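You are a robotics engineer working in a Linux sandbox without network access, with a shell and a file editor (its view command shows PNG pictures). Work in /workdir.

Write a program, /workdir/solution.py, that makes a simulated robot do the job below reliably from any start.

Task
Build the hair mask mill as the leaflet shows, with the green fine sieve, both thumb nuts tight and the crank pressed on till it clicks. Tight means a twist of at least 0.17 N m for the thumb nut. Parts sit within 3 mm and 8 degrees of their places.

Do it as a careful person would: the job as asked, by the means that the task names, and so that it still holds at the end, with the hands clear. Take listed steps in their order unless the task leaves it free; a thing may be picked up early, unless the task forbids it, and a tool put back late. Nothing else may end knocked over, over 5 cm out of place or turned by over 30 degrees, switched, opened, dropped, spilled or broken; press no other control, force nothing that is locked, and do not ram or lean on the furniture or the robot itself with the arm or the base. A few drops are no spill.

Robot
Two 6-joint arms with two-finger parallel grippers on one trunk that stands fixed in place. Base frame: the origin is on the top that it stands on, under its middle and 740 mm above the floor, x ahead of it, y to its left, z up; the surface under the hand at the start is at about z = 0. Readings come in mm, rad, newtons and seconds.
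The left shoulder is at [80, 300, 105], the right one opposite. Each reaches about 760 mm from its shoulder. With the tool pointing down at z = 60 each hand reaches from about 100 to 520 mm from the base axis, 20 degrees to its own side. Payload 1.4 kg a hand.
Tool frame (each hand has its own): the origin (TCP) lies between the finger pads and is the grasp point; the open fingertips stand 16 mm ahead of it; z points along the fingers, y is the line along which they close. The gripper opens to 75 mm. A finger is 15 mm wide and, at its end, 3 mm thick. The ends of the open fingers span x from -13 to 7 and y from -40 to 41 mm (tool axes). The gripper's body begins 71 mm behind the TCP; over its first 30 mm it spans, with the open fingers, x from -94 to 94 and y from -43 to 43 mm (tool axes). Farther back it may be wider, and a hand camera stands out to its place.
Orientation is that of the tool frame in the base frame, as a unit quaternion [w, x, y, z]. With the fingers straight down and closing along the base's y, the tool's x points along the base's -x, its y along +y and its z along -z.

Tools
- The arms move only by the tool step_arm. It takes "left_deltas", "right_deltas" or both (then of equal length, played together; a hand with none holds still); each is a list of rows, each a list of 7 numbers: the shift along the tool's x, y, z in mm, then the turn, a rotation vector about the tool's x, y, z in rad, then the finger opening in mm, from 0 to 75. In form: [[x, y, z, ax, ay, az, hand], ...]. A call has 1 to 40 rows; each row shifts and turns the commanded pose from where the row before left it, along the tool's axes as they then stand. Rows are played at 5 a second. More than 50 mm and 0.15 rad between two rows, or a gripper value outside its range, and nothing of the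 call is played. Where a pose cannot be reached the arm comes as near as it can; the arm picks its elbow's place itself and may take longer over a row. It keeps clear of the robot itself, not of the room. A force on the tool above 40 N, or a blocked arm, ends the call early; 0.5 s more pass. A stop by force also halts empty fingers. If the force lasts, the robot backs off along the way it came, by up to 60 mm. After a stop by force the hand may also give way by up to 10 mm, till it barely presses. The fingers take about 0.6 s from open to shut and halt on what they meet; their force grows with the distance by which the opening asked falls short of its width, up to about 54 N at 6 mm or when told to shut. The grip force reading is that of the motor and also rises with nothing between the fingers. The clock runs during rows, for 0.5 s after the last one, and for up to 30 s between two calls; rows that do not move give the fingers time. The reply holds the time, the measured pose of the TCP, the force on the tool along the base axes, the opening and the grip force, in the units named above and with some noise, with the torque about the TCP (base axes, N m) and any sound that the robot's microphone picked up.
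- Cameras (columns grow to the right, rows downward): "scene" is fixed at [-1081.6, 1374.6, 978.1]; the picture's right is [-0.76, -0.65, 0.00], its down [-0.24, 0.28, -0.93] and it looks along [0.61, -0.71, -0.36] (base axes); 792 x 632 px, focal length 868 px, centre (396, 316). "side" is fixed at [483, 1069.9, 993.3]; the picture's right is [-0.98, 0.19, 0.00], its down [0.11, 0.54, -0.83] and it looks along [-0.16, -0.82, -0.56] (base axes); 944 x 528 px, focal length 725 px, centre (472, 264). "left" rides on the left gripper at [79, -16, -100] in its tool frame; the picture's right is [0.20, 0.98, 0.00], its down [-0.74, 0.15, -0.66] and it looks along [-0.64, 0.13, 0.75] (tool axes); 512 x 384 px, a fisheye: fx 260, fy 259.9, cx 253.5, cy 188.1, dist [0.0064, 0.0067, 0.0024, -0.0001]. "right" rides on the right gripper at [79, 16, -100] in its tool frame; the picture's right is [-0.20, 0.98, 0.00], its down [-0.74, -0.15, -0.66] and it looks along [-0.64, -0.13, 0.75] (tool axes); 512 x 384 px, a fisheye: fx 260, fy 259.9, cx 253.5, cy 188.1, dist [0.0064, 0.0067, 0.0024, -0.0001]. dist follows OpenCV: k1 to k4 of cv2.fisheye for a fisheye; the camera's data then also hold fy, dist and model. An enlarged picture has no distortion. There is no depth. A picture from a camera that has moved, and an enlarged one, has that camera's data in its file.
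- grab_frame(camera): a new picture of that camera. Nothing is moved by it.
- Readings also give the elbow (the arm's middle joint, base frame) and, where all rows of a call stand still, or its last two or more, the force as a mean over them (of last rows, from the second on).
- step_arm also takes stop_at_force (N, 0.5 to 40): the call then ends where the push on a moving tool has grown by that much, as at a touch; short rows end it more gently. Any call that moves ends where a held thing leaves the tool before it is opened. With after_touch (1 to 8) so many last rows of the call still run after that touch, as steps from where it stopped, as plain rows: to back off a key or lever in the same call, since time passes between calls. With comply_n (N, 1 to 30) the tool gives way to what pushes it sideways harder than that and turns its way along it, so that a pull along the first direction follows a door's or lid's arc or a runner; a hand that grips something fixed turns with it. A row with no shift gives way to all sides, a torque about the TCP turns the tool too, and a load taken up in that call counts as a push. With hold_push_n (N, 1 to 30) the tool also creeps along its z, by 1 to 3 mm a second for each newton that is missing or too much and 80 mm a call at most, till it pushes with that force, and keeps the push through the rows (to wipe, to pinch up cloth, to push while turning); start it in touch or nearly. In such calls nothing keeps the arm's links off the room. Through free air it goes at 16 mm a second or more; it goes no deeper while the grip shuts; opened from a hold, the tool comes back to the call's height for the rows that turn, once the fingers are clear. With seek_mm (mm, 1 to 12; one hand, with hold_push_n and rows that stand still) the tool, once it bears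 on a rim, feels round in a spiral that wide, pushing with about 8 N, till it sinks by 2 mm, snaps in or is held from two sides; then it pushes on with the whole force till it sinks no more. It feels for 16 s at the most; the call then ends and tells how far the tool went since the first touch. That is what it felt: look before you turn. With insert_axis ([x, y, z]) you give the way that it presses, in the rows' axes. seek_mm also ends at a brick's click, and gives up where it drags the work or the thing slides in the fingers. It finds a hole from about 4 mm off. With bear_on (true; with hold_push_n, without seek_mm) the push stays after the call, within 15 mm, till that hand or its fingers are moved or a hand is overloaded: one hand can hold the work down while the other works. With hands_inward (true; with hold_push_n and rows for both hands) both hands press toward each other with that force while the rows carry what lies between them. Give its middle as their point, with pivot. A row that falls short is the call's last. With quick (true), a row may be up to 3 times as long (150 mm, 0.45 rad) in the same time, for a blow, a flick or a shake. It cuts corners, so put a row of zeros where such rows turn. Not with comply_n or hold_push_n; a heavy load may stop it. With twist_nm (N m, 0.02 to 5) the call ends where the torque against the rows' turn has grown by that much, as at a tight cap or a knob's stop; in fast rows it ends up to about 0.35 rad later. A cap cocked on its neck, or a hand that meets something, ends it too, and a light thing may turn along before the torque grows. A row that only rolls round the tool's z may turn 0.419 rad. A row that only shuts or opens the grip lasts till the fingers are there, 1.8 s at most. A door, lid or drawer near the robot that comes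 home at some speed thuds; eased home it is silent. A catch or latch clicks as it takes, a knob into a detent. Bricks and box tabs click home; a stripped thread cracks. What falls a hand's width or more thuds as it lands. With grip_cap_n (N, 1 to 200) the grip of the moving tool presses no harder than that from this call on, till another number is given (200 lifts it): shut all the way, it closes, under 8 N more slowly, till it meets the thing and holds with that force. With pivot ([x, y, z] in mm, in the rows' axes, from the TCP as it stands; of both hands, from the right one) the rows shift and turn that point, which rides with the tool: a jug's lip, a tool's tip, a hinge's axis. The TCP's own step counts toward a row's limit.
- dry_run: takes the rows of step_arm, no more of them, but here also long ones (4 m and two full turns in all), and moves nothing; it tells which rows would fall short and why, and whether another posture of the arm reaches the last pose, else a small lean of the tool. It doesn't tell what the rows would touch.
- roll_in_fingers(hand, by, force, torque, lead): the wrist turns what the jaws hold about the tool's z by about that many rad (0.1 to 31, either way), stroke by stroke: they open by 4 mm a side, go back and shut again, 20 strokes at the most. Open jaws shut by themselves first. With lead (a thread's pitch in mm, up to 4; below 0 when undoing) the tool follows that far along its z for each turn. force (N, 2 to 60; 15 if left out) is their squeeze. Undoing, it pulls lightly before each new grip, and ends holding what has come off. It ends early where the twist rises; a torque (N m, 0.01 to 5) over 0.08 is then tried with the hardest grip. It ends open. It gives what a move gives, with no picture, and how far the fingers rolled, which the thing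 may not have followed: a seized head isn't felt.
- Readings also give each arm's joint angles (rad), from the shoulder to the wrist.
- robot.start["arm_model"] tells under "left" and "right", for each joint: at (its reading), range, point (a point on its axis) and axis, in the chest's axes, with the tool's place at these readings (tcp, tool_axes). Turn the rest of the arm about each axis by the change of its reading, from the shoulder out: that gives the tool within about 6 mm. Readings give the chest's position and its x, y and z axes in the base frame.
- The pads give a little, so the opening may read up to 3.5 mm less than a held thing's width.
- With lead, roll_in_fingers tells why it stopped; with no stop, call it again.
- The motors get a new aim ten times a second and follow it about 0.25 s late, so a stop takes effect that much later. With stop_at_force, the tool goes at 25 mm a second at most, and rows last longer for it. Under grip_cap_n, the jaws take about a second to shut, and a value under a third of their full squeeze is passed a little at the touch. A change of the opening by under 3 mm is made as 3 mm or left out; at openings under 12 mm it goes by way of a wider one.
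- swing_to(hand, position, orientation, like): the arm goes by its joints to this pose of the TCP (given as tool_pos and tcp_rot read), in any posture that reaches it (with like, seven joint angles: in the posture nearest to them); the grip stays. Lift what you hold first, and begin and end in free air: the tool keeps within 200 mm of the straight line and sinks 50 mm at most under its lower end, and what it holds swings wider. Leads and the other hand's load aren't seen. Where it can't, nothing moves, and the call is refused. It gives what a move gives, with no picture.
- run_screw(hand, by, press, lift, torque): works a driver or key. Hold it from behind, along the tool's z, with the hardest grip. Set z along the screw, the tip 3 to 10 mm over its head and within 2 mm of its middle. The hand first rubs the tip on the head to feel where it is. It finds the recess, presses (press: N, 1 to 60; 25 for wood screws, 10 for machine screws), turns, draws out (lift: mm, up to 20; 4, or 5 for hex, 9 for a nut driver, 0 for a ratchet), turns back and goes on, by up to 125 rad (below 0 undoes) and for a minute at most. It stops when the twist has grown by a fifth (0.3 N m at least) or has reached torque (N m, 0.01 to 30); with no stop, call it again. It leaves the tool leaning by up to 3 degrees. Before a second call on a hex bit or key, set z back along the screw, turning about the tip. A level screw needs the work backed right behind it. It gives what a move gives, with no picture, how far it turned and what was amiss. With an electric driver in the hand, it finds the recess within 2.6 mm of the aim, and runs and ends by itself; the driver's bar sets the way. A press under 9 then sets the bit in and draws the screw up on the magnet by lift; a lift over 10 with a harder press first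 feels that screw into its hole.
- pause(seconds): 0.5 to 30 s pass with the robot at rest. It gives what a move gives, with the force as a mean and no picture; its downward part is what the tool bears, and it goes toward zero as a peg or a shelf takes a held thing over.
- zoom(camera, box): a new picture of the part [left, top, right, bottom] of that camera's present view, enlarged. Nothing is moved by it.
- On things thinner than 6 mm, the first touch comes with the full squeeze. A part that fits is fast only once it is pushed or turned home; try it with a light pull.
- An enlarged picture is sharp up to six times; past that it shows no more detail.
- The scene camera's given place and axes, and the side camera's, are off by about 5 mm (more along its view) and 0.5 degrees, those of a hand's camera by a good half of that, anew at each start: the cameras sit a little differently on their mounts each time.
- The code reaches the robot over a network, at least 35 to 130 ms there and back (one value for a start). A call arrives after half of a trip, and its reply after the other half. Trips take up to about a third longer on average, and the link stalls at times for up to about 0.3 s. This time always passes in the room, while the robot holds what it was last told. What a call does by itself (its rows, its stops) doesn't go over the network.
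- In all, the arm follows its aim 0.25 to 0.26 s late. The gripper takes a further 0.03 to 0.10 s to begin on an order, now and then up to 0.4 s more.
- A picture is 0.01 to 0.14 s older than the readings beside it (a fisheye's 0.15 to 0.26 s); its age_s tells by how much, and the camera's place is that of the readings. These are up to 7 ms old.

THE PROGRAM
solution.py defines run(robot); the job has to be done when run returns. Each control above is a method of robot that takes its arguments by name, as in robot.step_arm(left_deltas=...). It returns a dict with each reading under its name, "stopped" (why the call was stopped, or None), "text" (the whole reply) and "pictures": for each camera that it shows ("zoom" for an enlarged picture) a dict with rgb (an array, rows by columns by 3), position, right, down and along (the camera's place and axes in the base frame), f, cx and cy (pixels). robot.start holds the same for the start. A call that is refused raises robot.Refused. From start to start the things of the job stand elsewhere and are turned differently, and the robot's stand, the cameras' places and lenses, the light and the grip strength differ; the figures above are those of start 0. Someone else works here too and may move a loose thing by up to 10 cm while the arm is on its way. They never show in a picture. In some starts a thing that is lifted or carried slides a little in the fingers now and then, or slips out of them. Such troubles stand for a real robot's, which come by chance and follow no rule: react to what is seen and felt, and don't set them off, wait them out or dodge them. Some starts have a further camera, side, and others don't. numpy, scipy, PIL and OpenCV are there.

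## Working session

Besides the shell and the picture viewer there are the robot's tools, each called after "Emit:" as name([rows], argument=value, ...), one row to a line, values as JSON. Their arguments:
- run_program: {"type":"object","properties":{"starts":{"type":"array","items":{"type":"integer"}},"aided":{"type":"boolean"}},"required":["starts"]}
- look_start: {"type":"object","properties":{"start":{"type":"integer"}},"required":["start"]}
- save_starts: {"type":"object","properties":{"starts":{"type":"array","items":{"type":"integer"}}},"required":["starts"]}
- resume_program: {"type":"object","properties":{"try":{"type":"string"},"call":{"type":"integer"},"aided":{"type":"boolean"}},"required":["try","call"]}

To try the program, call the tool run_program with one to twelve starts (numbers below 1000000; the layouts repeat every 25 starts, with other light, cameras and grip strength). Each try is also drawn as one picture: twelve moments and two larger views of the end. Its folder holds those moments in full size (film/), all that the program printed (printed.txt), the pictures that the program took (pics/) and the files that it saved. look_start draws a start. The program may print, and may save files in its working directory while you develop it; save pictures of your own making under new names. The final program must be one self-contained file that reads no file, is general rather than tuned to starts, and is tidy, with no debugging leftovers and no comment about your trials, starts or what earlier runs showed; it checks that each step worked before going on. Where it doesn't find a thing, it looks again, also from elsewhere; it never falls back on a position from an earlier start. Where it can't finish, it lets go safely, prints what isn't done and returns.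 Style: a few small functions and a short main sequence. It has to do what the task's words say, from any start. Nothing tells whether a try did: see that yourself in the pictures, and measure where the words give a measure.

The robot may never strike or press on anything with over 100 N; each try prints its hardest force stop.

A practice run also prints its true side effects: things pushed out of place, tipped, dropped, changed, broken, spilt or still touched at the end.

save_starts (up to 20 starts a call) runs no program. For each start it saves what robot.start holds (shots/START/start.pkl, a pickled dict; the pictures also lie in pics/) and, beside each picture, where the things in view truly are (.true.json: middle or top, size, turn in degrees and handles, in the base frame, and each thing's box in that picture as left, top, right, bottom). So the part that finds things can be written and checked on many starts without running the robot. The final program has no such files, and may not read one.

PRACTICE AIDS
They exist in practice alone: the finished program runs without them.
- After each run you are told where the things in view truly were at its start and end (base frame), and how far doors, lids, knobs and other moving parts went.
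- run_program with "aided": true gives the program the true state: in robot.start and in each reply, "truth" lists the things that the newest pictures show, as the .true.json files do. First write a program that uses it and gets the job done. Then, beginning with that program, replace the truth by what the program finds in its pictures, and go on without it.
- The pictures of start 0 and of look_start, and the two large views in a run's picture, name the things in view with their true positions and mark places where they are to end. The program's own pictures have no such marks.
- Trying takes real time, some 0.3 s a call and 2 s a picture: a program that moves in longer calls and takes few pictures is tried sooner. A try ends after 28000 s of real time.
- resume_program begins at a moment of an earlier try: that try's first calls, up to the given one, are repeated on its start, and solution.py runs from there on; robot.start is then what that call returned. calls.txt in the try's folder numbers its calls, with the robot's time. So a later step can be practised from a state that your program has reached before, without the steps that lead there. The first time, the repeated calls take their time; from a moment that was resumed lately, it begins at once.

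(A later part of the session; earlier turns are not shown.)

```bash
cd /workdir && cat src/1_geometry.py src/2_shapes.py src/3_camera.py
```

```text
"""Build the hair mask mill with two soft arms, guided by the hand cameras.

Lengths are in mm and angles in rad. A pose is a 4 x 4 matrix.
"""
import contextlib
import functools
import itertools
from dataclasses import dataclass, replace

import cv2
import numpy as np
from scipy.linalg import block_diag
from scipy.ndimage import binary_erosion, distance_transform_edt, label, map_coordinates
from scipy.spatial import ConvexHull, cKDTree
from scipy.spatial.transform import Rotation

DEG = np.pi / 180
norm = np.linalg.norm


class Trouble(Exception):
    """A step did not work out."""


# ---------------------------------------------------------------- poses

def shift(x=0.0, y=0.0, z=0.0):
    T = np.eye(4)
    T[:3, 3] = x, y, z
    return T


def turn(axis, angle):
    i, j = {"x": (1, 2), "y": (2, 0), "z": (0, 1)}[axis]
    T = np.eye(4)
    T[i, i] = T[j, j] = np.cos(angle)
    T[j, i] = np.sin(angle)
    T[i, j] = -T[j, i]
    return T


def twist(v):
    """The pose of a shift and a rotation vector."""
    T = shift(*v[:3])
    T[:3, :3] = cv2.Rodrigues(np.array(v[3:], float))[0]
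    return T


def untwist(T):
    return np.r_[T[:3, 3], Rotation.from_matrix(T[:3, :3]).as_rotvec()]


def about(point, T):
    """A motion T carried out about a point."""
    return shift(*point) @ T @ shift(*-np.array(point))


def inv(T):
    out = np.eye(4)
    out[:3, :3] = T[:3, :3].T
    out[:3, 3] = -T[:3, 3] @ T[:3, :3]
    return out


def apply(T, points):
    return np.asarray(points, float) @ T[:3, :3].T + T[:3, 3]


def unit(v):
    return v / (norm(v, axis=-1, keepdims=True) + 1e-12)


def slopes(function, x, step=1e-5):
    """The Jacobian of a function at x."""
    y = function(x)
    return np.stack([(function(x + d) - y) / step for d in np.eye(len(x)) * step], -1)


# ---------------------------------------------------------------- shapes
# An edge sample is a row: point, tangent, the normals of its two faces, and whether it is a crease.

class Lathe:
    """A profile of (r, z) corners swept round a point or round a core rectangle."""

    def __init__(self, profile, at=np.eye(4), core=(0, 0), hole=False):
        self.profile, self.core = np.array(profile, float), np.array(core, float)
        self.at, self.hole = at, hole
        self.low = self.profile[:, 1].min()
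        cells = np.round((self.profile - [0, self.low]) * 10 + [0, 1]).astype(np.int32)
        self.section = cv2.fillPoly(np.zeros(cells.max(0)[::-1] + 2, np.uint8), [cells], 1)

    def holds(self, points):
        X = apply(inv(self.at), points)
        r = norm(np.maximum(abs(X[:, :2]) - self.core, 0), axis=1)
        rows, columns = self.section.shape
        return self.section[np.clip((X[:, 2] - self.low) * 10 + 1.5, 0, rows - 1).astype(int),
                            np.minimum(r * 10 + .5, columns - 1).astype(int)] > 0

    def ring(self, angles):
        out = np.c_[np.cos(angles), np.sin(angles), 0 * angles]
        return np.sign(out) * [*self.core, 0], out

    def edges(self):
        up, rows = np.array([0, 0, 1.]), []
        runs = np.roll(self.profile, -1, 0) - self.profile
        faces = unit(runs[:, ::-1] * [1, -1])

        def normal(k, out):
            return out * faces[k, 0] + up * faces[k, 1]

        for k, ((r, z), (dr, dz)) in enumerate(zip(self.profile, runs)):
            if r > 0:
                centre, out = self.ring(midpoints(4 * np.clip(int(r * .8), 1, 16)) * 2 * np.pi)
                for axis, sign in itertools.product((0, 1), (1, -1)):
                    along = np.outer(midpoints(self.core[axis]) * 2 - 1, np.eye(3)[axis] * self.core[axis])
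                    side = np.eye(3)[1 - axis] * sign
                    centre = np.r_[centre, along + side * self.core[1 - axis]]
                    out = np.r_[out, along * 0 + side]
                rows.append(np.c_[centre + out * r + up * z, np.cross(up, out), normal(k - 1, out),
                                  normal(k, out), np.full(len(out), faces[k - 1] @ faces[k] < .75)])
            if abs(faces[k, 0]) > .3 and 2 * r + dr > 0:
                angles = midpoints(48) * 2 * np.pi
                centre, out = self.ring(angles)
                before, after = (normal(k, self.ring(angles + d)[1]) for d in (-np.pi / 48, np.pi / 48))
                for t in midpoints(np.hypot(dr, dz) / 2):
                    rows.append(np.c_[centre + out * (r + t * dr) + up * (z + t * dz),
                                      unit(out * dr + up * dz), before, after, np.zeros(48)])
        E, R = np.concatenate(rows), self.at[:3, :3]
        N = -R if self.hole else R
        return np.c_[apply(self.at, E[:, :3]), E[:, 3:6] @ R.T, E[:, 6:9] @ N.T, E[:, 9:12] @ N.T, E[:, 12]]


class Block:
    """The convex hull of some corners."""
    hole = False

    def __init__(self, corners):
        self.hull = ConvexHull(corners)

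    def holds(self, points):
        planes = self.hull.equations
        return (points @ planes[:, :3].T + planes[:, 3] < 0).all(1)

    def edges(self):
        hull, rows = self.hull, []
        for f, g in ((f, g) for f, others in enumerate(hull.neighbors) for g in others if f < g):
            m, n = hull.equations[[f, g], :3]
            if m @ n < .97:
                a, b = hull.points[np.intersect1d(hull.simplices[f], hull.simplices[g])]
                rows += [np.r_[a + t * (b - a), unit(b - a), m, n, m @ n < .75] for t in midpoints(norm(b - a) / 2)]
        return np.array(rows)


class Shape:
    """Solids and holes, laid over one another in turn."""

    def __init__(self, tinted, *others):
        self.solids = [*tinted, *others]
        self.edges = np.concatenate([solid.edges() for solid in self.solids])
        patch = np.concatenate([solid.edges()[:, :3] for solid in tinted])
        self.patch = patch[ConvexHull(patch).vertices]
        self.points = self.edges[:, :3]
        self.low, self.high = self.points.min(0), self.points.max(0)
        self.middle = self.points.mean(0)
        self.radius = norm(self.points - self.middle, axis=1).max()

    def holds(self, points):
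        near = ((points > self.low - .5) & (points < self.high + .5)).all(-1)
        X = points[near]
        inside = np.zeros(len(X), bool)
        for solid in self.solids:
            inside = inside & ~solid.holds(X) if solid.hole else inside | solid.holds(X)
        near[near] = inside
        return near


def midpoints(count):
    count = int(np.ceil(count))
    return (np.arange(count) + .5) / max(count, 1)


def tube(outer, z0, z1, inner=0):
    return [(inner, z0), (outer, z0), (outer, z1), (inner, z1)]


def pin(r, z0, z1, chamfer):
    return [(0, z0), (r, z0), (r, z1 - chamfer), (r - chamfer, z1), (0, z1)]


def box(xs, ys, zs):
    return list(itertools.product(xs, ys, zs))
# ---------------------------------------------------------------- the kit and the gripper
# A part's origin is the middle of its underside. The first solids of a shape have the part's own colour.

POST_X, STUD_TOP, FINGERTIP = 60, 140, 15
POST = [(0, 14.5), (6.95, 14.5), (6.95, 112.2), *pin(2.93, 112.2, STUD_TOP, 1)[1:]]
STAND = Shape([Lathe([(0, 3.5), (18.2, 3.5), (18.2, 13.3), (17, 14.5), (0, 14.5)], core=(61.5, 27.4))],
              Lathe(tube(29.9, 14.5, 19.3, 27.4)), Lathe(POST, shift(-POST_X)), Lathe(POST, shift(POST_X)))
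CUP = Shape([Lathe([(0, 0), (25, 0), (29, 58), (26.85, 58), (23, 3), (0, 3)])])
HOPPER = Shape([Lathe([(21.9, 0), (30, 0), (30, 16), (45, 46), (41.8, 46), (26.9, 16), (26.9, 3), (21.9, 3)]),
                *(Block(box((43 * s, 72 * s), (-11, 11), (38, 46))) for s in (1, -1))],
               *(Lathe(tube(3.63, 38, 46), shift(x), hole=True) for x in (-POST_X, POST_X)))
SIEVE = Shape([Lathe(tube(26, 0, 3, 23.5)), Lathe(pin(3.8, 3, 26, 1.35))], Lathe(tube(23.5, 0, 2.7)))
PADDLE = Shape([Lathe(tube(8, 0, 35)), Lathe(pin(4.6, 35, 72, 1.3)),
                *(Block(apply(turn("z", a * DEG) @ shift(z=5.8) @ turn("x", 53 * DEG),
                              box((6, 23.4), (-6.2, 6.2), (-1.3, 1.3)))) for a in (0, 120, 240))])
BAR = Shape([Block(box((-73, 73), (-12, 12), (0, 10)))],
            *(Lathe(tube(r, 0, 10), shift(x), hole=True) for x, r in ((-POST_X, 3.6), (0, 5.5), (POST_X, 3.6))))
NUT = Shape([Lathe([(3.5, 0), (7, 0), (7, 3), (11.2, 3), (11.2, 13), (10.7, 14), (3.5, 14)])])
RING = Shape([Lathe([(5.5, 0), (10.25, 0), (10.25, 8.4), (9.65, 9), (6.3, 9), (5.5, 8.2)])])
CRANK = Shape([Block([(x + r * np.cos(a), s * (9.4 - r + r * np.sin(a)), z) for s in (1, -1) for z in (0, 13.8)
                      for x, r, first in ((37, 9, 0), (-6.8, 3.2, 90))
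                      for a in np.linspace(first, first + 90, 5) * DEG])],
              Lathe([(0, 14.8), (7.55, 14.8), (10.1, 19.8), (10.1, 33), (7.55, 38), (0, 38)], shift(36.2)))
BODY = Shape([Block(box((-92, 10), (-50, 50), (-95, -58)))])


def finger_blocks(side, opening):
    tip, knee, root = (box((back, 7), side * (opening / 2 + np.array(thickness)), [z]) for back, thickness, z in
                       ((-5.7, (.25, 2.9), FINGERTIP), (-25.8, (.25, 7.5), -11.6), (-71, (4.7, 25), -54.1)))
    return [Block(tip + knee), Block(knee + root)]


@functools.cache
def fingers(opening):
    return Shape(finger_blocks(1, opening) + finger_blocks(-1, opening))


@dataclass(eq=False)
class Grip:
    """The tool's pose in a part's frame, the width it holds, the width it opens to and how awkward it is."""
    tool: np.ndarray
    width: float
    opening: float
    cost: float
    tilt: np.ndarray = None  # for a grip that only turns a part up: how far short of upright it sets it down


def grips(x, low, width, headings, cost=0., leans=(0, 10, 20, 30, 40, -15, -27, -38)):
    """Grips from above with the fingertips down to a height; the tool leans about the line it closes along."""
    return [Grip(shift(x, 0, low + 4 * np.cos(lean) + 6 * abs(np.sin(lean))) @ turn("z", heading * DEG)
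                 @ turn("y", np.pi - lean) @ shift(z=4 - FINGERTIP), width, min(width + 18, 75), cost + 2 * lean ** 2)
            for heading in headings for lean in np.array(leans) * DEG]


UPRIGHT = (np.eye(4),)
ON_SIDE = tuple(shift(z=9.7) @ turn("x", side * 90 * DEG) for side in (1, -1))


def side_grips():
    """Grips on the crank as it lies on its side. Those on its knob can turn it nearly upright, from where it drops."""
    knob = [Grip(shift(36.2, 0, 27) @ turn("x", side * slant * DEG) @ turn("z", heading * DEG) @ turn("y", np.pi)
                 @ shift(z=5 - FINGERTIP), 20.2, 38, 0., about((0, 9.4 * side, 0), turn("x", -side * 18 * DEG)))
            for side in (1, -1) for heading in (90, -90) for slant in (48, 56, 64, 78, 90, 105)]
    return knob + [replace(grip, tool=shift(z=6.9) @ inv(rest) @ grip.tool) for rest in ON_SIDE
                   for grip in grips(2, 4, 13.8, [0, 180], leans=(0, 15, 28, 40))]


@dataclass(eq=False)
class Kind:
    """A sort of part: how it looks, how it is held and where it goes on the stand."""
    name: str
    shape: Shape
    tint: callable          # about 1 for its colour, from a pixel's warmth, rosiness and lightness
    folds: int              # how many turns about its z look the same; 0 if all do
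    grips: list = ()
    seats: list = ()        # its places in the stand's frame
    mouths: tuple = ()      # at what heights above its seat it has to be lined up, with which part and how closely
    rests: tuple = UPRIGHT  # the ways it may lie on the table
    tumbles: list = ()      # the grips for when it does not stand upright
    spares: list = ()       # grips that hide the stand from the camera and only serve on the table
    squeeze: float = 35
    proud: float = 0        # how far above its seat it stays until it is screwed home
    snaps: bool = False
    faintest: float = .33   # the poorest fit of its edges that still shows it on its seat


THUMB_NUT = Kind("thumb nut", NUT, lambda warm, rosy, light: warm / .8, 0, grips(0, 3, 22.4, [0]),
                 [shift(-POST_X, 0, 130), shift(POST_X, 0, 130)], [(10, "stand", .5)], proud=6.2)
KIT = [
    Kind("stand", STAND, lambda warm, rosy, light: -warm / 1.25, 2),
    Kind("cup", CUP, lambda warm, rosy, light: rosy / .9, 0, grips(0, 45, 57.5, [0]),
         [shift(z=14.5)], [(4.8, "stand", 1)], squeeze=20),
    Kind("hopper", HOPPER, lambda warm, rosy, light: (.3 - warm) / .42 * (light > -.9) * (warm > -.9), 2,
         grips(-62, 36, 22, [0]), [shift(z=74)], [(28, "stand", .6)], spares=grips(-62, 36, 22, [180], 1)),
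    Kind("fine sieve", SIEVE, lambda warm, rosy, light: -rosy / .4, 0, grips(0, 12, 7.6, [0]),
         [shift(z=77)], [(13, "hopper", 1.2)]),
    Kind("paddle", PADDLE, lambda warm, rosy, light: -light / .9, 3, grips(0, 21, 16, range(0, 120, 15)),
         [shift(z=80) @ turn("z", -87.5 * DEG)], [(23, "fine sieve", .6)], faintest=.22,
         spares=grips(0, 54, 9.2, range(0, 120, 15), 0, (-15, -30, -42, -54))),
    Kind("bridge bar", BAR, lambda warm, rosy, light: warm / .9, 2, grips(0, 1.8, 24, [0]) + grips(30, 1.8, 24, [0, 180], 2),
         [shift(z=120)], [(32, "paddle", .8), (20, "stand", .8)]),
    THUMB_NUT,
    THUMB_NUT,
    Kind("spacer ring", RING, lambda warm, rosy, light: -warm / 1.1 * (rosy < .4), 0, grips(0, 1.8, 20.5, [0]),
         [shift(z=130)], [(22, "paddle", .7)]),
    Kind("crank", CRANK, lambda warm, rosy, light: -rosy / .9, 1, grips(2, 2.5, 18.8, [0, 180]),
         [shift(z=139)], [(13, "paddle", .8)], UPRIGHT + ON_SIDE, side_grips(), snaps=True),
]
# ---------------------------------------------------------------- pictures

COMPASS = np.c_[np.cos(midpoints(16) * 2 * np.pi), np.sin(midpoints(16) * 2 * np.pi)]


class Picture:
    """A plain (fisheye) or enlarged (pinhole) picture of a hand camera."""

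    def __init__(self, data, arm):
        self.rgb, self.arm, self.q, self.width = data["rgb"], arm, arm.q, arm.width
        self.size = np.array(self.rgb.shape[1::-1])
        self.focal = np.array([data["f"], data.get("fy", data["f"])])
        self.centre = np.array([data["cx"], data["cy"]]) - .5
        self.lens = np.r_[data["dist"][::-1], 1] if "dist" in data else None

    def project(self, X):
        if self.lens is None:
            scale = 1 / np.maximum(X[..., 2], 1e-3)
        else:
            r = np.hypot(X[..., 0], X[..., 1]) + 1e-9
            angle = np.arctan2(r, X[..., 2])
            scale = angle * np.polyval(self.lens, angle ** 2) / r
        return X[..., :2] * scale[..., None] * self.focal + self.centre

    def ray(self, pixel):
        x = (pixel - self.centre) / self.focal
        if self.lens is None:
            return unit(np.r_[x, 1])
        angle = norm(x)
        for _ in range(6):
            angle = norm(x) / np.polyval(self.lens, angle ** 2)
        return np.r_[unit(x) * np.sin(angle), np.cos(angle)]

    def shows(self, X, border=4):
        u = self.project(X)
        return (u > border).all(-1) & (u < self.size - border).all(-1) & (X[..., 2] > .5 * norm(X, axis=-1))

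    def smooth(self):
        """The picture with less grain and stronger colours."""
        image = cv2.GaussianBlur(self.rgb.astype(np.float32), (0, 0), 1.0)
        return 2 * image - image.mean(2, keepdims=True)

    def colours(self):
        """How warm, how rosy and how light each pixel is; all are 0 for the table's wood."""
        red, green, blue = np.log(cv2.GaussianBlur(self.rgb / self.arm.wood, (0, 0), .7) + .04).transpose(2, 0, 1)
        return 1.3 * red + green - 2.3 * blue, 2.3 * red - 3.6 * green + 1.3 * blue, (red + green + blue) / 3

    def wood(self, least):
        """Where the table shows. Glare makes it look less warm, nearly like the walls."""
        warm, rosy, light = self.colours
        return (cv2.GaussianBlur(warm, (0, 0), 1.5) > least) & (warm < .65) & (abs(rosy) < .3) & (light > -.8)

    def table(self):
        """Where the bare table surely shows: in large patches with the wood's colour and its grain."""
        warm = self.colours[0]
        grain = np.minimum(abs(cv2.GaussianBlur(warm, (0, 0), 1.2) - cv2.GaussianBlur(warm, (0, 0), 4)), .1)
        sure = cv2.morphologyEx(self.wood(.03).astype(np.uint8), cv2.MORPH_CLOSE, np.ones((35, 35))) > 0
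        labels = label(binary_erosion(self.wood(-.3) & sure, iterations=2))[0]
        areas, grains = np.bincount(labels.ravel()), np.bincount(labels.ravel(), grain.ravel())
        return (labels > 0) & ((areas > 3000) & (grains > .02 * areas))[labels]

    def edge_peaks(self, pixels, normals, reach):
        """Strength (0 to 1) and place of the edges that cross each normal."""
        steps, image = np.arange(-reach - 2, reach + 3.), self.smooth
        line = pixels[:, None] + normals[:, None] * steps[:, None]
        beside = (normals[:, ::-1] * [1, -1])[:, None]
        a, b, c = (cv2.remap(image, (line + k * beside).astype(np.float32), None, cv2.INTER_LINEAR,
                             borderMode=cv2.BORDER_REPLICATE) for k in (-1.5, 0, 1.5))
        colour, askew = (a + b + c) / 3, norm(c - a, axis=2)[:, 2:-2] / 3
        slope = norm(colour[:, 2:] - colour[:, :-2], axis=2) / 2
        a, b, c = slope[:, :-2], slope[:, 1:-1], slope[:, 2:]
        peak = (b > a) & (b >= c) & (askew < .6 * b)
        faint = .05 * (colour[:, 2:-2].mean(2) + 25)
        return peak * b ** 2 / (b ** 2 + faint ** 2), steps[2:-2] + peak * .5 * (a - c) / np.minimum(a - 2 * b + c, -1e-9)


def visible_edges(shape, T, screens):
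    """The edge samples that a camera at the origin sees of a shape at T, past the (shape, pose) screens."""
    E = shape.edges
    sight = unit(inv(T)[:3, 3] - E[:, :3])
    a, b = (sight * E[:, 6:9]).sum(1), (sight * E[:, 9:12]).sum(1)
    facing = (a * b <= 0) | ((E[:, 12] > 0) & (a > 0) & (b > 0))
    E, sight = E[facing], sight[facing]
    steps = np.r_[.7, 1.3, np.arange(2, 20.), np.arange(20, 80, 1.7), np.linspace(80, norm(apply(T, shape.middle)), 40)]
    rays = (E[:, :3] + .3 * unit(E[:, 6:9] + E[:, 9:12]))[:, None] + sight[:, None] * steps[:, None]
    hidden = shape.holds(rays).any(1)
    for screen, pose in screens:
        hidden[~hidden] = screen.holds(apply(inv(pose) @ T, rays[~hidden])).any(1)
    return E[~hidden]


class Outline:
    """The edges found in one picture near those of a shape."""

    def __init__(self, picture, edges, T, reach):
        self.picture, self.points = picture, edges[:, :3]
        X = apply(T, self.points)
        self.pixels = picture.project(X)
        along = picture.project(X + edges[:, 3:6] @ T[:3, :3].T * .1) - self.pixels
        self.normals = unit(along[:, ::-1] * [1, -1])
        self.scale = picture.focal[0] / norm(X, axis=1)
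        self.strength, self.place = picture.edge_peaks(self.pixels, self.normals, int(2 * reach * self.scale.max()) + 3)

    def offsets(self, T):
        return ((self.picture.project(apply(T, self.points)) - self.pixels) * self.normals).sum(1)

    def match(self, T, reach):
        """For each sample: how well it lies on an edge, the miss in pixels, and the miss's weight."""
        spread = np.maximum(.6 * reach * self.scale, .9)
        miss = self.place - self.offsets(T)[:, None]
        merit = self.strength * np.exp(-.5 * (miss / spread[:, None]) ** 2)
        best = np.arange(len(miss)), merit.argmax(1)
        return merit[best], miss[best], merit[best] / np.maximum(spread, .25 * self.scale) ** 2 / max(4, len(miss) / 30)


@dataclass
class Fit:
    """A pose, how well it lies on the edges (0 to 1), their hold on it, their pull and how many samples told so."""
    pose: np.ndarray
    score: float = 0.
    information: np.ndarray = None
    pull: np.ndarray = None
    count: int = 1


def fit_edges(pictures, shape, T, prior, stiffness, screens, reach):
    """Refine a shape's pose T in the camera's frame; a spring ties it to the prior pose."""
    for span in (reach, reach / 2, min(reach / 3, .8), .5):
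        edges = visible_edges(shape, T, screens)
        shown = [(picture, edges[picture.shows(apply(T, edges[:, :3]))]) for picture in pictures]
        outlines = [Outline(picture, part, T, span) for picture, part in shown if len(part) > 5]
        if not outlines:
            return Fit(T)
        J = np.concatenate([slopes(lambda v: o.offsets(T @ twist(v)), np.zeros(6)) for o in outlines])
        for k in range(5):
            merit, miss, weight = np.concatenate([o.match(T, span * .85 ** k) for o in outlines], axis=1)
            information = J.T @ (J * weight[:, None])
            pull = J.T @ (weight * miss) - stiffness @ untwist(inv(prior) @ T)
            T = T @ twist(np.linalg.solve(stiffness + information, pull))
    return Fit(T, merit.sum() / (len(merit) + 5), information, stiffness @ untwist(inv(prior) @ T), len(merit))
```

```bash
cd /workdir && cat src/5_arm.py src/7_planning.py
```

```text
# ---------------------------------------------------------------- arms
# Joints: azimuth, shoulder, elbow, wrist pitch, wrist side and roll.

LIMITS = np.array([[-2.58, -1.536, .6, -1.536, -1.535, -2.059], [2.58, 2.059, 3.054, 1.536, 1.535, 2.059]])
FLANGE = turn("y", np.pi / 2) @ shift(44, 0, 166.3)
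STIFFNESS = np.array([80, 80, 80, 40, 10, 10]) * 1e3
FRICTION = np.array([.42, 1.1, 1.05, .87, .8, .75]) * DEG
JOINT_ERROR = np.array([1, 1, 1, 3, 2, 2.5]) * DEG
JOINT_PLAY = np.array([.15, .2, .2, .2, .15, .15]) * DEG
BASE_ERROR = spread(8, 4, 4, .4, .6, .5)
MOUNT_ERROR = spread(1.8, 1.8, 4, .25, .25, .25)
SUBSETS = np.array(list(itertools.product((0, 1), repeat=6))[1:])


def links(side, q):
    """The frames of the upper arm, the forearm, the wrist and the tool."""
    upper = shift(60, 300 * side, 105) @ turn("z", q[0]) @ shift(20) @ turn("y", q[1])
    fore = upper @ shift(z=264) @ turn("y", q[2] - np.pi / 2)
    wrist = fore @ shift(245, 0, 60) @ turn("y", q[3])
    return upper, fore, wrist, wrist @ shift(74) @ turn("z", q[4]) @ turn("x", q[5]) @ FLANGE


def joints(side, tool):
    """The joint angles that put the tool at a pose, or None."""
    flange = tool @ inv(FLANGE)
    x, y, z = flange[:3, 3] - [60, 300 * side, 105]
    azimuth = np.arctan2(y, x)
    M = turn("z", -azimuth) @ flange
    pitch = np.arctan2(-M[2, 0], M[0, 0])
    r, z = np.hypot(x, y) - 20 - 74 * np.cos(pitch), z + 74 * np.sin(pitch)
    forearm = np.hypot(245, 60)
    cosine = (r * r + z * z - 264 ** 2 - forearm ** 2) / (2 * 264 * forearm)
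    if abs(cosine) > 1:
        return None
    bend = np.arccos(cosine)
    shoulder = np.arctan2(r, z) - np.arctan2(forearm * np.sin(bend), 264 + forearm * cosine)
    elbow = bend + np.arctan2(60, 245)
    return np.array([azimuth, shoulder, elbow, pitch - shoulder - elbow + np.pi / 2,
                     np.arcsin(np.clip(M[1, 0], -1, 1)), np.arctan2(-M[1, 2], M[1, 1])])


def between(a, b, step):
    """Evenly spaced joint angles after a, up to b."""
    count = max(1, int(np.ceil(norm(b - a) / step)))
    return [a + (b - a) * k / count for k in range(1, count + 1)]


class Arm:
    """One arm as its motors see it, with a joint servo that works against the friction."""

    def __init__(self, robot, name, side, belief):
        self.robot, self.name, self.side, self.belief = robot, name, side, belief
        self.errors = np.array([belief.add(e) for e in (JOINT_ERROR, JOINT_PLAY, BASE_ERROR, MOUNT_ERROR)])
        self.slots, self.seen_at = self.errors.ravel(), np.zeros(6)
        self.lag, self.kick = np.array([-FRICTION, FRICTION]), np.full((2, 6), .15 * DEG)
        self.sounds, self.played = [], 0
        self.read(robot.start)
        self.opening = min(self.width, 75.)
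        start = robot.start["pictures"][name]
        camera = shift(*start["position"])
        camera[:3, :3] = Rotation.from_matrix(np.c_[start["right"], start["down"], start["along"]]).as_matrix()
        self.mount, self.lens = inv(self.tool(self.q)) @ camera, Picture(start, self)
        self.anchor(self.q)

    def tool(self, q):
        """Where the motors believe the tool to be."""
        return links(self.side, q)[3]

    def base(self, x):
        return about((60, 300 * self.side, 0), twist(x[self.errors[2]]))

    def frames(self, x, q):
        """Where the links truly are at these readings."""
        return self.base(x) @ links(self.side, q + x[self.errors[0]] + x[self.errors[1]])

    def pose(self, x=None, q=None):
        return self.frames(self.belief.x if x is None else x, self.q if q is None else q)[3]

    def camera(self, x, q=None):
        return self.pose(x, q) @ self.mount @ twist(x[self.errors[3]])

    def reading(self, tool):
        """The readings at which the tool truly has a pose, or None."""
        x = self.belief.x
        q = joints(self.side, inv(self.base(x)) @ tool)
        return None if q is None else q - x[self.errors[0]] - x[self.errors[1]]

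    def leeway(self, q):
        """How far some readings are from their nearest limit."""
        return -1. if q is None else min((q - self.limits[0]).min(), (self.limits[1] - q).min())

    def reach(self, tool):
        """Like reading, but the tool leans outward where the wrist cannot bend or the elbow cannot stretch enough."""
        axis = unit(np.cross(tool[:3, 3] - [60, 300 * self.side, 0], [0, 0, 1]))

        def leaning(angle):
            q = self.reading(about(tool[:3, 3], twist([0, 0, 0, *axis * angle])) @ tool)
            return q, q is not None and min(q[2] - self.limits[0, 2], self.limits[1, 3] - q[3]) > 1.5 * DEG

        (q, enough), low, high = leaning(0), 0, 32 * DEG
        if not enough:
            while high - low > .3 * DEG:
                middle = (low + high) / 2
                low, high = (low, middle) if leaning(middle)[1] else (middle, high)
            q = leaning(high)[0]
        return q if self.leeway(q) > 0 else None

    def drift(self, q):
        """What is known of the joints' play fades as they move."""
        self.belief.fade(self.errors[1], np.exp(-np.sqrt(norm(q - self.seen_at)) * 1.5), JOINT_PLAY)
        self.seen_at = q

    def read(self, reply):
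        """Take the joint angles from the readings; the tool's position is the finest of them."""
        T = shift(*reply[self.name + "_tool_pos"])
        T[:3, :3] = Rotation.from_quat(np.roll(reply[self.name + "_tcp_rot"], -1)).as_matrix()
        self.angles = list(reply[self.name + "_joint angles"])
        q = (np.delete(self.angles, 2) - [0, 0, 0, 0, np.pi / 2, 0]) * [-self.side, 1, 1, 1, self.side, -self.side]
        weight = np.array([1, 1, 1, .01, .01, .01]) ** -1. * 10
        J = slopes(lambda v: untwist(inv(T) @ self.tool(v)) * weight, q)
        self.q = q - np.linalg.solve(J.T @ J + 1e6 * np.eye(6), J.T @ (untwist(inv(T) @ self.tool(q)) * weight))
        self.width, self.torque = reply[self.name + "_gripper_width"], reply[self.name + "_torque"][2]
        self.sounds += [str(reply["heard"])] if "heard" in reply else []
        outward = np.array([[-1], [1]])  # a joint whose reading is off meets its true stop early
        self.limits = LIMITS - outward * np.clip(outward * self.belief.x[self.errors[0]] - DEG, 0, 6 * DEG)
        self.drift(self.q)

    def anchor(self, *aims):
        """Set the first aim that is accepted in absolute terms; rows only count from the last aim, and their errors add up."""
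        for q in aims:
            self.aim, self.played = np.clip(q, LIMITS[0] + DEG, LIMITS[1] - DEG), 0
            T = self.tool(self.aim)
            orientation = np.roll(Rotation.from_matrix(T[:3, :3]).as_quat(), 1).tolist()
            with contextlib.suppress(self.robot.Refused):
                return self.read(self.robot.swing_to(hand=self.name, position=T[:3, 3].tolist(),
                                                     orientation=orientation, like=self.angles))

    def renew_aim(self):
        if self.played > 40 and self.leeway(self.aim) > DEG:
            self.anchor(self.aim)

    def rows(self, path, opening):
        return [[*untwist(inv(self.tool(a)) @ self.tool(b)).tolist(), opening] for a, b in zip(path, path[1:])]

    def allows(self, corners, opening):
        """Whether the robot would let the arm go through some joint angles without meeting itself."""
        corners = [self.aim, *np.clip(corners, LIMITS[0] + DEG, LIMITS[1] - DEG)]
        step = max(.08, norm(np.diff(corners, axis=0), axis=1).sum() / (40 - len(corners)))
        path = [self.aim] + [q for a, b in zip(corners, corners[1:]) for q in between(a, b, step)]
        with contextlib.suppress(self.robot.Refused):
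            return "fall short" not in self.robot.dry_run(**{self.name + "_deltas": self.rows(path, float(opening))})["text"]
        return True

    def send(self, aims, opening=None, **options):
        """Play joint aims, one to a row."""
        self.opening = self.opening if opening is None else float(np.clip(opening, 0, 75))
        path = [self.aim]
        for aim in np.clip(aims, LIMITS[0] + .2 * DEG, LIMITS[1] - .2 * DEG):
            row = self.rows([path[-1], aim], 0)[0]
            path += between(path[-1], aim, norm(aim - path[-1]) / max(norm(row[:3]) / 45, norm(row[3:]) / .14, .5) + 1e-9)
        for k in range(0, len(path) - 1, 40):
            reply = self.robot.step_arm(**{self.name + "_deltas": self.rows(path[k:k + 41], self.opening)}, **options)
            self.read(reply)
            self.aim, self.played = path[k:k + 41][-1], self.played + len(path[k + 1:k + 41])
            stopped = reply["stopped"] or "out of reach" in reply["text"] and "out of reach"
            if stopped:
                self.anchor(*path[:norm(path - self.q, axis=1).argmin()][-2:-5:-1], self.q)
                raise Trouble(f"the {self.name} arm was stopped: {stopped}")

    def lead(self, motion, least=.1 * DEG):
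        """How far the aim has to be ahead of each joint for a motion; the middle of its play for none."""
        return np.where(motion > least, self.lag[1], np.where(motion < -least, self.lag[0], self.lag.mean(0)))

    def follow(self, corners, opening=None, speed=.13, ease=.012, learn=True, **options):
        """Move through a list of joint angles, ease off at the end, and learn how far each joint trails."""
        if any(q is None for q in corners):
            raise Trouble(f"the {self.name} arm cannot reach that far")
        corners = np.array([self.q, *corners])
        marks = np.r_[0, np.cumsum(norm(np.diff(corners, axis=0), axis=1))]
        left = [0., ease]
        while left[-1] < marks[-1]:
            left.append(left[-1] + min(speed, ease + .6 * left[-1]))
        path = np.array([np.interp(marks[-1] - np.array(left[::-1]), marks, column) for column in corners.T]).T
        heading, aims = np.zeros(6), []
        for k in range(1, len(path)):
            ahead = path[min(k + 2, len(path) - 1)] - path[k - 1]
            heading = np.where(abs(ahead) > .1 * DEG, ahead, heading)
            aims.append(path[k] + self.lead(heading))
        self.send(aims + aims[-1:], opening, **options)
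        if learn:
            self.renew_aim()
            short = np.clip(path[-1] - self.q, -.5 * DEG, .5 * DEG) * (heading != 0)
            self.lag += np.where([heading < 0, heading > 0], .5, .2) * short

    def glide(self, *tools, **options):
        """Move the tool slowly along straight lines."""
        path = []
        for a, b in zip((self.pose(), *tools), tools):
            step = untwist(inv(a) @ b)
            count = int(max(norm(step[:3]) / 12, norm(step[3:]) / .1)) + 1
            path += [self.reach(a @ twist(step * k / count)) for k in range(1, count + 1)]
        self.follow(path, **{"speed": .05, **options})

    def rise(self, height):
        """Lift the tool straight up by a height, or as far as it goes."""
        tops = [shift(z=z) @ self.pose() for z in np.arange(height, 0, -5)]
        self.glide(*[top for top in tops if self.reach(top) is not None][:1])

    def nudge(self, step):
        """Move some joints a little with a short pulse; the friction then holds them."""
        goal, ways = self.q + step, np.array([step < 0, step > 0])
        pulse = goal + self.lead(step, 0) + np.sign(step) * (self.kick * ways).sum(0)
        self.send([pulse, pulse, goal + self.lag.mean(0)])
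        self.kick += ways * .6 * np.clip(np.sign(step) * (goal - self.q), -.4 * DEG, .4 * DEG)
        self.kick = np.clip(self.kick, -.6 * DEG, 1.2 * DEG)

    def error(self, q, goal, nose, weights):
        """How far a point that rides with the tool, and the tool's turn, are from where a goal pose has them."""
        T = self.pose(None, q)
        return np.r_[apply(T - goal, nose), untwist(T @ inv(goal))[3:]] * weights

    def miss(self, *target):
        return norm(self.error(self.q, *target))

    def settle(self, goal, nose, weights, tolerance):
        """Nudge the joints towards a goal pose, as few at a time as will do, since each one scatters."""
        misses, kick = [], self.kick.copy()
        while len(misses) < 16:
            miss = self.error(self.q, goal, nose, weights)
            misses.append(norm(miss))
            if misses[-1] < tolerance:
                break
            if len(misses) > 3 and min(misses[-3:]) > max(.8 * misses[0], 2 * tolerance):
                self.kick = kick  # the hand touches something, so these nudges say nothing about the friction
                break
            self.renew_aim()
            J = slopes(lambda q: self.error(q, goal, nose, weights), self.q)
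            steps = [-np.linalg.solve(M.T @ M + 400 * np.eye(6), M.T @ miss) for M in J * SUBSETS[:, None]]
            self.nudge(min(steps, key=lambda step: norm(miss + J @ step) ** 2 + norm(J * (step != 0) * .12 * DEG) ** 2
                           + 1e3 * (self.leeway(self.q + step) < min(DEG, self.leeway(self.q)))))

    def press(self, force):
        """Push straight down through the give of the joints."""
        J = slopes(lambda q: untwist(self.pose(None, q) @ inv(self.pose())), self.q)
        J[:3] = slopes(lambda q: self.pose(None, q)[:3, 3], self.q)
        aim = self.q - J[2] * force / STIFFNESS + self.lead(np.linalg.solve(J, -np.eye(6)[2] * 2))
        self.send(between(self.aim, aim, .015) + [aim] * 2)

    def relax(self):
        """Aim at where the joints are."""
        self.send(between(self.aim, self.q + self.lag.mean(0), .04))

    def grip(self, opening, **options):
        """Move the fingers while the joints stay where they are."""
        self.relax()
        self.send([self.aim] * 2, opening, **options)

    def picture(self, points=None):
        """A plain picture, or an enlarged one round some points."""
        if points is None:
            return Picture(self.robot.grab_frame(camera=self.name)["pictures"][self.name], self)
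        pixels = self.lens.project(apply(inv(self.camera(self.belief.x)), points))
        half = np.clip(np.ptp(pixels, axis=0).max() / 2 + 14, 44, 150)
        centre = np.clip((pixels.min(0) + pixels.max(0)) / 2, half, self.lens.size - half)
        return self.zoom(np.r_[centre - half, centre + half])

    def zoom(self, frame):
        return Picture(self.robot.zoom(camera=self.name, box=[int(v) for v in frame])["pictures"]["zoom"], self)
# ---------------------------------------------------------------- planning

def balls(xs, ys, zs, radius):
    return np.array([(*centre, radius) for centre in box(xs, ys, zs)], float)


LINK_BALLS = (balls([0], [0], (170, 220, 264), 42), balls((50, 100, 150, 200, 245), [0], [60], 36),
              np.r_[balls((0, 40, 74), [0], [0], 36), balls([74], [0], (45, 80), 32)])
BODY_BALLS = np.r_[balls((-80, -55, -30, -5), (-38, -13, 13, 38), [-85], 14), balls((40, 65), (-10, 10), [-105], 15),
                   balls([92], (-16, 16), [-112], 19), balls([-44], [0], (-115, -145), 32)]
FINGER_PLANES = [block.hull.equations for block in finger_blocks(1, 0)]
RAISED, PARKED = np.array([[0, -.6, 1.95, 1.3, 0, 0], [0, -.6, 1.4, 1.4, 0, 0]])
TRUNK = [[(35, 0, 29), (-139, 0, 409)], [(0, 0, 0), (0, 0, 20)], *(box([64], (224 * s, 376 * s), [40]) for s in (1, -1))]
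SHOULDER = np.eye(6)[1]
BLOCKED, DETOUR = 30, 5
HOVER = 4
HEADING_STEP = 7 * DEG
SHUN_RANGE = spread(20, 20, 20, 13, 13, 13)


def outreach(q):
    """How far ahead of the arm's upright axis the wrist ends; it cannot be steered across that axis."""
    return (links(0, q * [0, 1, 1, 1, 0, 0])[3] @ inv(FLANGE))[0, 3] - 60


def folding(side, q):
    """About how far the hand is from where the robot stops it before its mast, its feet or its own upper arm."""
    upper, _, _, tool = links(side, q)
    X = apply(tool, [*box((-79, -6), (-50, 50), [-60]), *box([-6], (-32, 32), [-9]), (87, -19 * side, -112), (-50, 0, -254)])
    rods = np.array([*TRUNK, apply(upper, [[-3, 0, 0], [-34, 0, 262]])])
    along, X = rods[:, 1] - rods[:, 0], X[:, None] - rods[:, 0]
    share = np.clip((X * along).sum(2) / (along ** 2).sum(1), 0, 1)
    return (norm(X - share[..., None] * along, axis=2) - [42, 75, 57, 57, 68]).min()


class Space:
    """What an arm has to keep clear of while it handles a part."""

    def __init__(self, scene, arm, part=None):
        self.scene, self.arm = scene, arm
        lying = [other for other in scene.known() if other is not part and other.parent is not arm]
        self.points = np.concatenate([apply(other.pose(), other.shape.points[::2]) for other in lying] + [[[0, 0, -99]]])
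        self.tree = cKDTree(self.points)
        self.partner = self.balls(scene.arms[arm is scene.arms[0]], PARKED, 40)[1]

    def balls(self, arm, q, opening):
        """The tool's pose, and balls that cover the arm down to the roots of the fingers."""
        frames = arm.frames(self.scene.belief.x, q)
        hand = np.r_[BODY_BALLS, balls((-75, -50, -25, -2), (-opening / 2 - 15, opening / 2 + 15), [-66], 12)]
        return frames[3], np.concatenate([np.c_[apply(T, B[:, :3]), B[:, 3]] for T, B in zip(frames, (*LINK_BALLS, hand))])

    def crowding(self, q, opening, width, margin, load=np.zeros((0, 3))):
        """0 where the arm, its fingers between two openings and a load have room; BLOCKED where they touch."""
        tool, B = self.balls(self.arm, q, opening)
        X = apply(inv(tool), self.points[abs(self.points - tool[:3, 3]).max(1) < 100])
        X[:, 1] = abs(X[:, 1]) - np.clip(abs(X[:, 1]) - 1, width / 2, opening / 2)
        tips = apply(tool, np.r_[box((-6, 7), (-opening / 2 - 2, opening / 2 + 2), [FINGERTIP]), load])
        near = min((X @ E[:, :3].T + E[:, 3]).max(1).min(initial=99) for E in FINGER_PLANES)
        near = min(near, self.tree.query(tips, distance_upper_bound=50)[0].min())
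        body = min((self.tree.query(B[:, :3], distance_upper_bound=90)[0] - B[:, 3]).min(), (B[:, 2] - B[:, 3]).min())
        room = min((self.scene.clearance(B[:, :3]) - B[:, 3]).min(), self.scene.clearance(tips).min())
        partner = (norm(B[:, None, :3] - self.partner[:, :3], axis=2) - B[:, 3:] - self.partner[:, 3]).min()
        fold = folding(self.arm.side, q)
        ratios = np.array([near / margin, tips[:, 2].min() / margin if margin > 10 else 1, body / (margin + 12),
                           room / (margin + 15), partner / 60, fold / 30])
        return 3 * (np.maximum(1 - ratios, 0) ** 2).sum() + 6 * (fold < 5) + BLOCKED * (min(near, body, tips[:, 2].min()) < .3)

    def route(self, goal, opening):
        """Corners of a roomy way to some joint angles: up by the shoulder, across and down."""
        load = np.vstack([np.zeros((0, 3))] + [apply(inv(self.arm.pose()) @ part.pose(), part.shape.points[::25])
                                               for part in self.scene.known() if part.parent is self.arm])
        start, lifts = self.arm.q, (0, .15, .3, .5)
        routes = [[start - a * SHOULDER, goal - b * SHOULDER, goal] for a in lifts for b in lifts]
        routes += [[start - a * SHOULDER, np.r_[start[0], RAISED[1:4], start[4:]], np.r_[goal[0], RAISED[1:4], goal[4:]],
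                    goal - a * SHOULDER, goal] for a in lifts[1:3]]

        def cost(route):
            path = [q for a, b in zip([start, *route], route) if norm(a - b) for q in between(a, b, .07)]
            return sum(.05 + self.crowding(q, opening, opening, 25, load) for q in path)

        routes = [route for route in routes if min(map(self.arm.leeway, route[1:])) > -DEG and min(map(outreach, route)) > 40]
        for route in sorted(routes, key=cost):
            if self.arm.allows(route, opening):
                return route
        raise Trouble(f"the {self.arm.name} arm finds no way")


@dataclass
class Hold:
    """An arm holding a part at a pose, which may be that of a seat on the stand."""
    arm: Arm
    grip: Grip
    pose: np.ndarray
    cost: float
    seat: np.ndarray = None


def headroom(part, pose, grip):
    """How far the tool has to rise for the fingertips to clear a part."""
    return apply(pose, part.shape.points)[:, 2].max() - apply(pose @ grip.tool, [0, 0, FINGERTIP])[2] + 15


def holds(spaces, part, pose, ways, rise=0):
    """For each (arm, grip), the best way to hold a part at a pose and to lift it all but straight by rise."""
    best, turns = {}, part.kind.folds or 24
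    for arm, grip in ways:
        options = []
        for k in range(turns):
            T = pose @ turn("z", 2 * np.pi * k / turns)
            T = T @ grip.tilt if grip.tilt is not None and upright(T) else T
            q = arm.reading(T @ grip.tool)
            room = arm.leeway(q)
            if room > -3 * DEG and q[3] > 1 or room > 2 * DEG:
                room = min(room, arm.leeway(arm.reading(shift(z=rise) @ T @ grip.tool))) if rise else room
                options.append((grip.cost + 4 * max(1 - room / (12 * DEG), 0) ** 2 + .1 * norm(q[4:]) ** 2, T))
        least = BLOCKED
        for cost, T in sorted(options, key=lambda option: option[0]):
            cost += sum(weight * np.exp(-.5 * norm(untwist(inv(U) @ T @ grip.tool) / SHUN_RANGE) ** 2)
                        for other, U, weight in spaces[arm].scene.shunned if other is arm)
            if cost < least:
                qs = [arm.reach(shift(z=z) @ T @ grip.tool) for z in np.linspace(0, max(headroom(part, T, grip), rise + 15), 3)]
                cost += max(BLOCKED if q is None else spaces[arm].crowding(q, grip.opening, grip.width, 6) for q in qs)
            if cost < least:
                least, best[arm, grip] = cost, Hold(arm, grip, T, cost)
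    return best


def leading(options, count):
    """The cheapest few holds of each arm."""
    keys = sorted(options, key=lambda key: options[key].cost)
    return {key: options[key] for arm in {arm for arm, _ in keys} for key in [k for k in keys if k[0] is arm][:count]}


def cheapest(picks, puts):
    """The best pair of holds with one arm and grip, and its cost."""
    pairs = [(picks[key].cost + puts[key].cost, picks[key], puts[key]) for key in picks if key in puts]
    return min(pairs, key=lambda pair: pair[0], default=(np.inf, None, None))


def upright(pose):
    return pose[2, 2] > .85


def raises(grip):
    """Whether a grip on a lying part can set it upright without the hand meeting the table."""
    return grip.tilt is not None and (grip.tilt @ grip.tool)[2, 2] < -.65


def resting(part, pose):
    """The way of lying on the table that a pose is nearest to."""
    return max(part.kind.rests, key=lambda rest: rest[2, :3] @ pose[2, :3])


def free_seats(scene, part):
    taken = [other.place[:3, 3] for other in scene.mounted() if other is not part and other.kind is part.kind]
    return [seat for seat in part.kind.seats if all(norm(seat[:3, 3] - spot) > 20 for spot in taken)]


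def free_spots(space, part):
    """Places on the table with room for a part, those between it and the stand first."""
    scene = space.scene
    spots = np.array(box(np.arange(140, 520, 35), np.arange(-560, 400, 35), [4]), float)
    room = np.minimum(scene.clearance(spots), cKDTree(space.points * [1, 1, 0]).query(spots)[0]) - part.shape.radius
    way = norm(spots - part.pose()[:3, 3], axis=1) + 1.5 * norm(spots - scene.stand.pose()[:3, 3], axis=1)
    order = np.argsort(way - 6 * np.minimum(room, 60))
    return spots[order[room[order] > 18]] * [1, 1, 0]


def detour(spaces, part, picks, rest, goals, best):
    """Better a (cost, pick, put) by a stop on the table, in a rest from which one of the goal holds follows."""
    picks, goals = leading(picks, 4), leading(goals, 4)
    least = [min(hold.cost for hold in options.values()) for options in (picks, goals)]
    for count, spot in enumerate(free_spots(next(iter(spaces.values())), part)[:80]):
        if best[0] < sum(least) + DETOUR + 1 + count / 6:
            break
        for yaw in np.arange(0, 360 / part.kind.folds, 30) * DEG if part.kind.folds else [0]:
            pose = shift(*spot) @ turn("z", yaw) @ shift(*-apply(rest, part.shape.middle)[:2]) @ rest
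            cost, pick, put = cheapest(picks, holds(spaces, part, pose, picks))
            if cost + DETOUR + least[1] < best[0]:
                cost += DETOUR + min(cheapest(holds(spaces, part, pose, goals), goals)[0], least[1] + BLOCKED)
                best = min(best, (cost, pick, put), key=lambda option: option[0])
    return best


def plan(scene, part):
    """How to pick a part and where to put it: on a seat, or else on the table from where it can go on. Or None."""
    spaces, pose, puts = {arm: Space(scene, arm, part) for arm in scene.arms}, part.pose(), {}
    ways, spares, tumbles = (list(itertools.product(scene.arms, grips))
                             for grips in (part.kind.grips, part.kind.spares, part.kind.tumbles))
    picks = holds(spaces, part, pose, ways + spares if upright(pose) else tumbles)
    for seat in free_seats(scene, part):
        for key, hold in holds(spaces, part, scene.stand.pose() @ seat, ways, part.kind.mouths[0][0] + HOVER).items():
            hold.seat = seat
            puts[key] = min(hold, puts.get(key, hold), key=lambda hold: hold.cost)
    if not picks or not puts:
        return None
    raising = {key: hold for key, hold in picks.items() if upright(pose) or raises(key[1])}
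    best = detour(spaces, part, raising, np.eye(4), puts, cheapest(picks, puts)) if raising else (np.inf, None, None)
    if not upright(pose):
        goals = {(arm, grip): Hold(arm, grip, None, 2 * DETOUR) for arm, grip in tumbles
                 if raises(grip) and (pose @ grip.tool)[2, 2] < 0}
        best = detour(spaces, part, picks, resting(part, pose), goals, best)
    return best[1] and best[1:]


def longest_stroke(scene, nut):
    """The hold and the headings of the longest roomy clockwise turn round a nut on its stud."""
    options = []
    for arm, grip in itertools.product(scene.arms, nut.kind.grips):
        space, centre = Space(scene, arm, nut), nut.pose()[:3, 3]
        headings = np.arctan2(centre[1] - 300 * arm.side, centre[0] - 60) + np.arange(15, -16, -1) * HEADING_STEP
        qs = [arm.reading(shift(*centre) @ turn("z", heading) @ grip.tool) for heading in headings]
        roomy = [arm.leeway(q) > 3 * DEG and space.crowding(q, grip.opening, grip.width, 3) < 1.5 for q in qs]
        for ok, run in itertools.groupby(range(len(qs)), roomy.__getitem__):
            run = list(run)
            if ok and len(run) > 4:
                sway = np.ptp([qs[k][:3] for k in run], axis=0).sum()
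                options.append((Hold(arm, grip, None, 15 * sway - len(run)), headings[run]))
    if not options:
        raise Trouble("no room to turn the thumb nut")
    return min(options, key=lambda option: option[0].cost)
```

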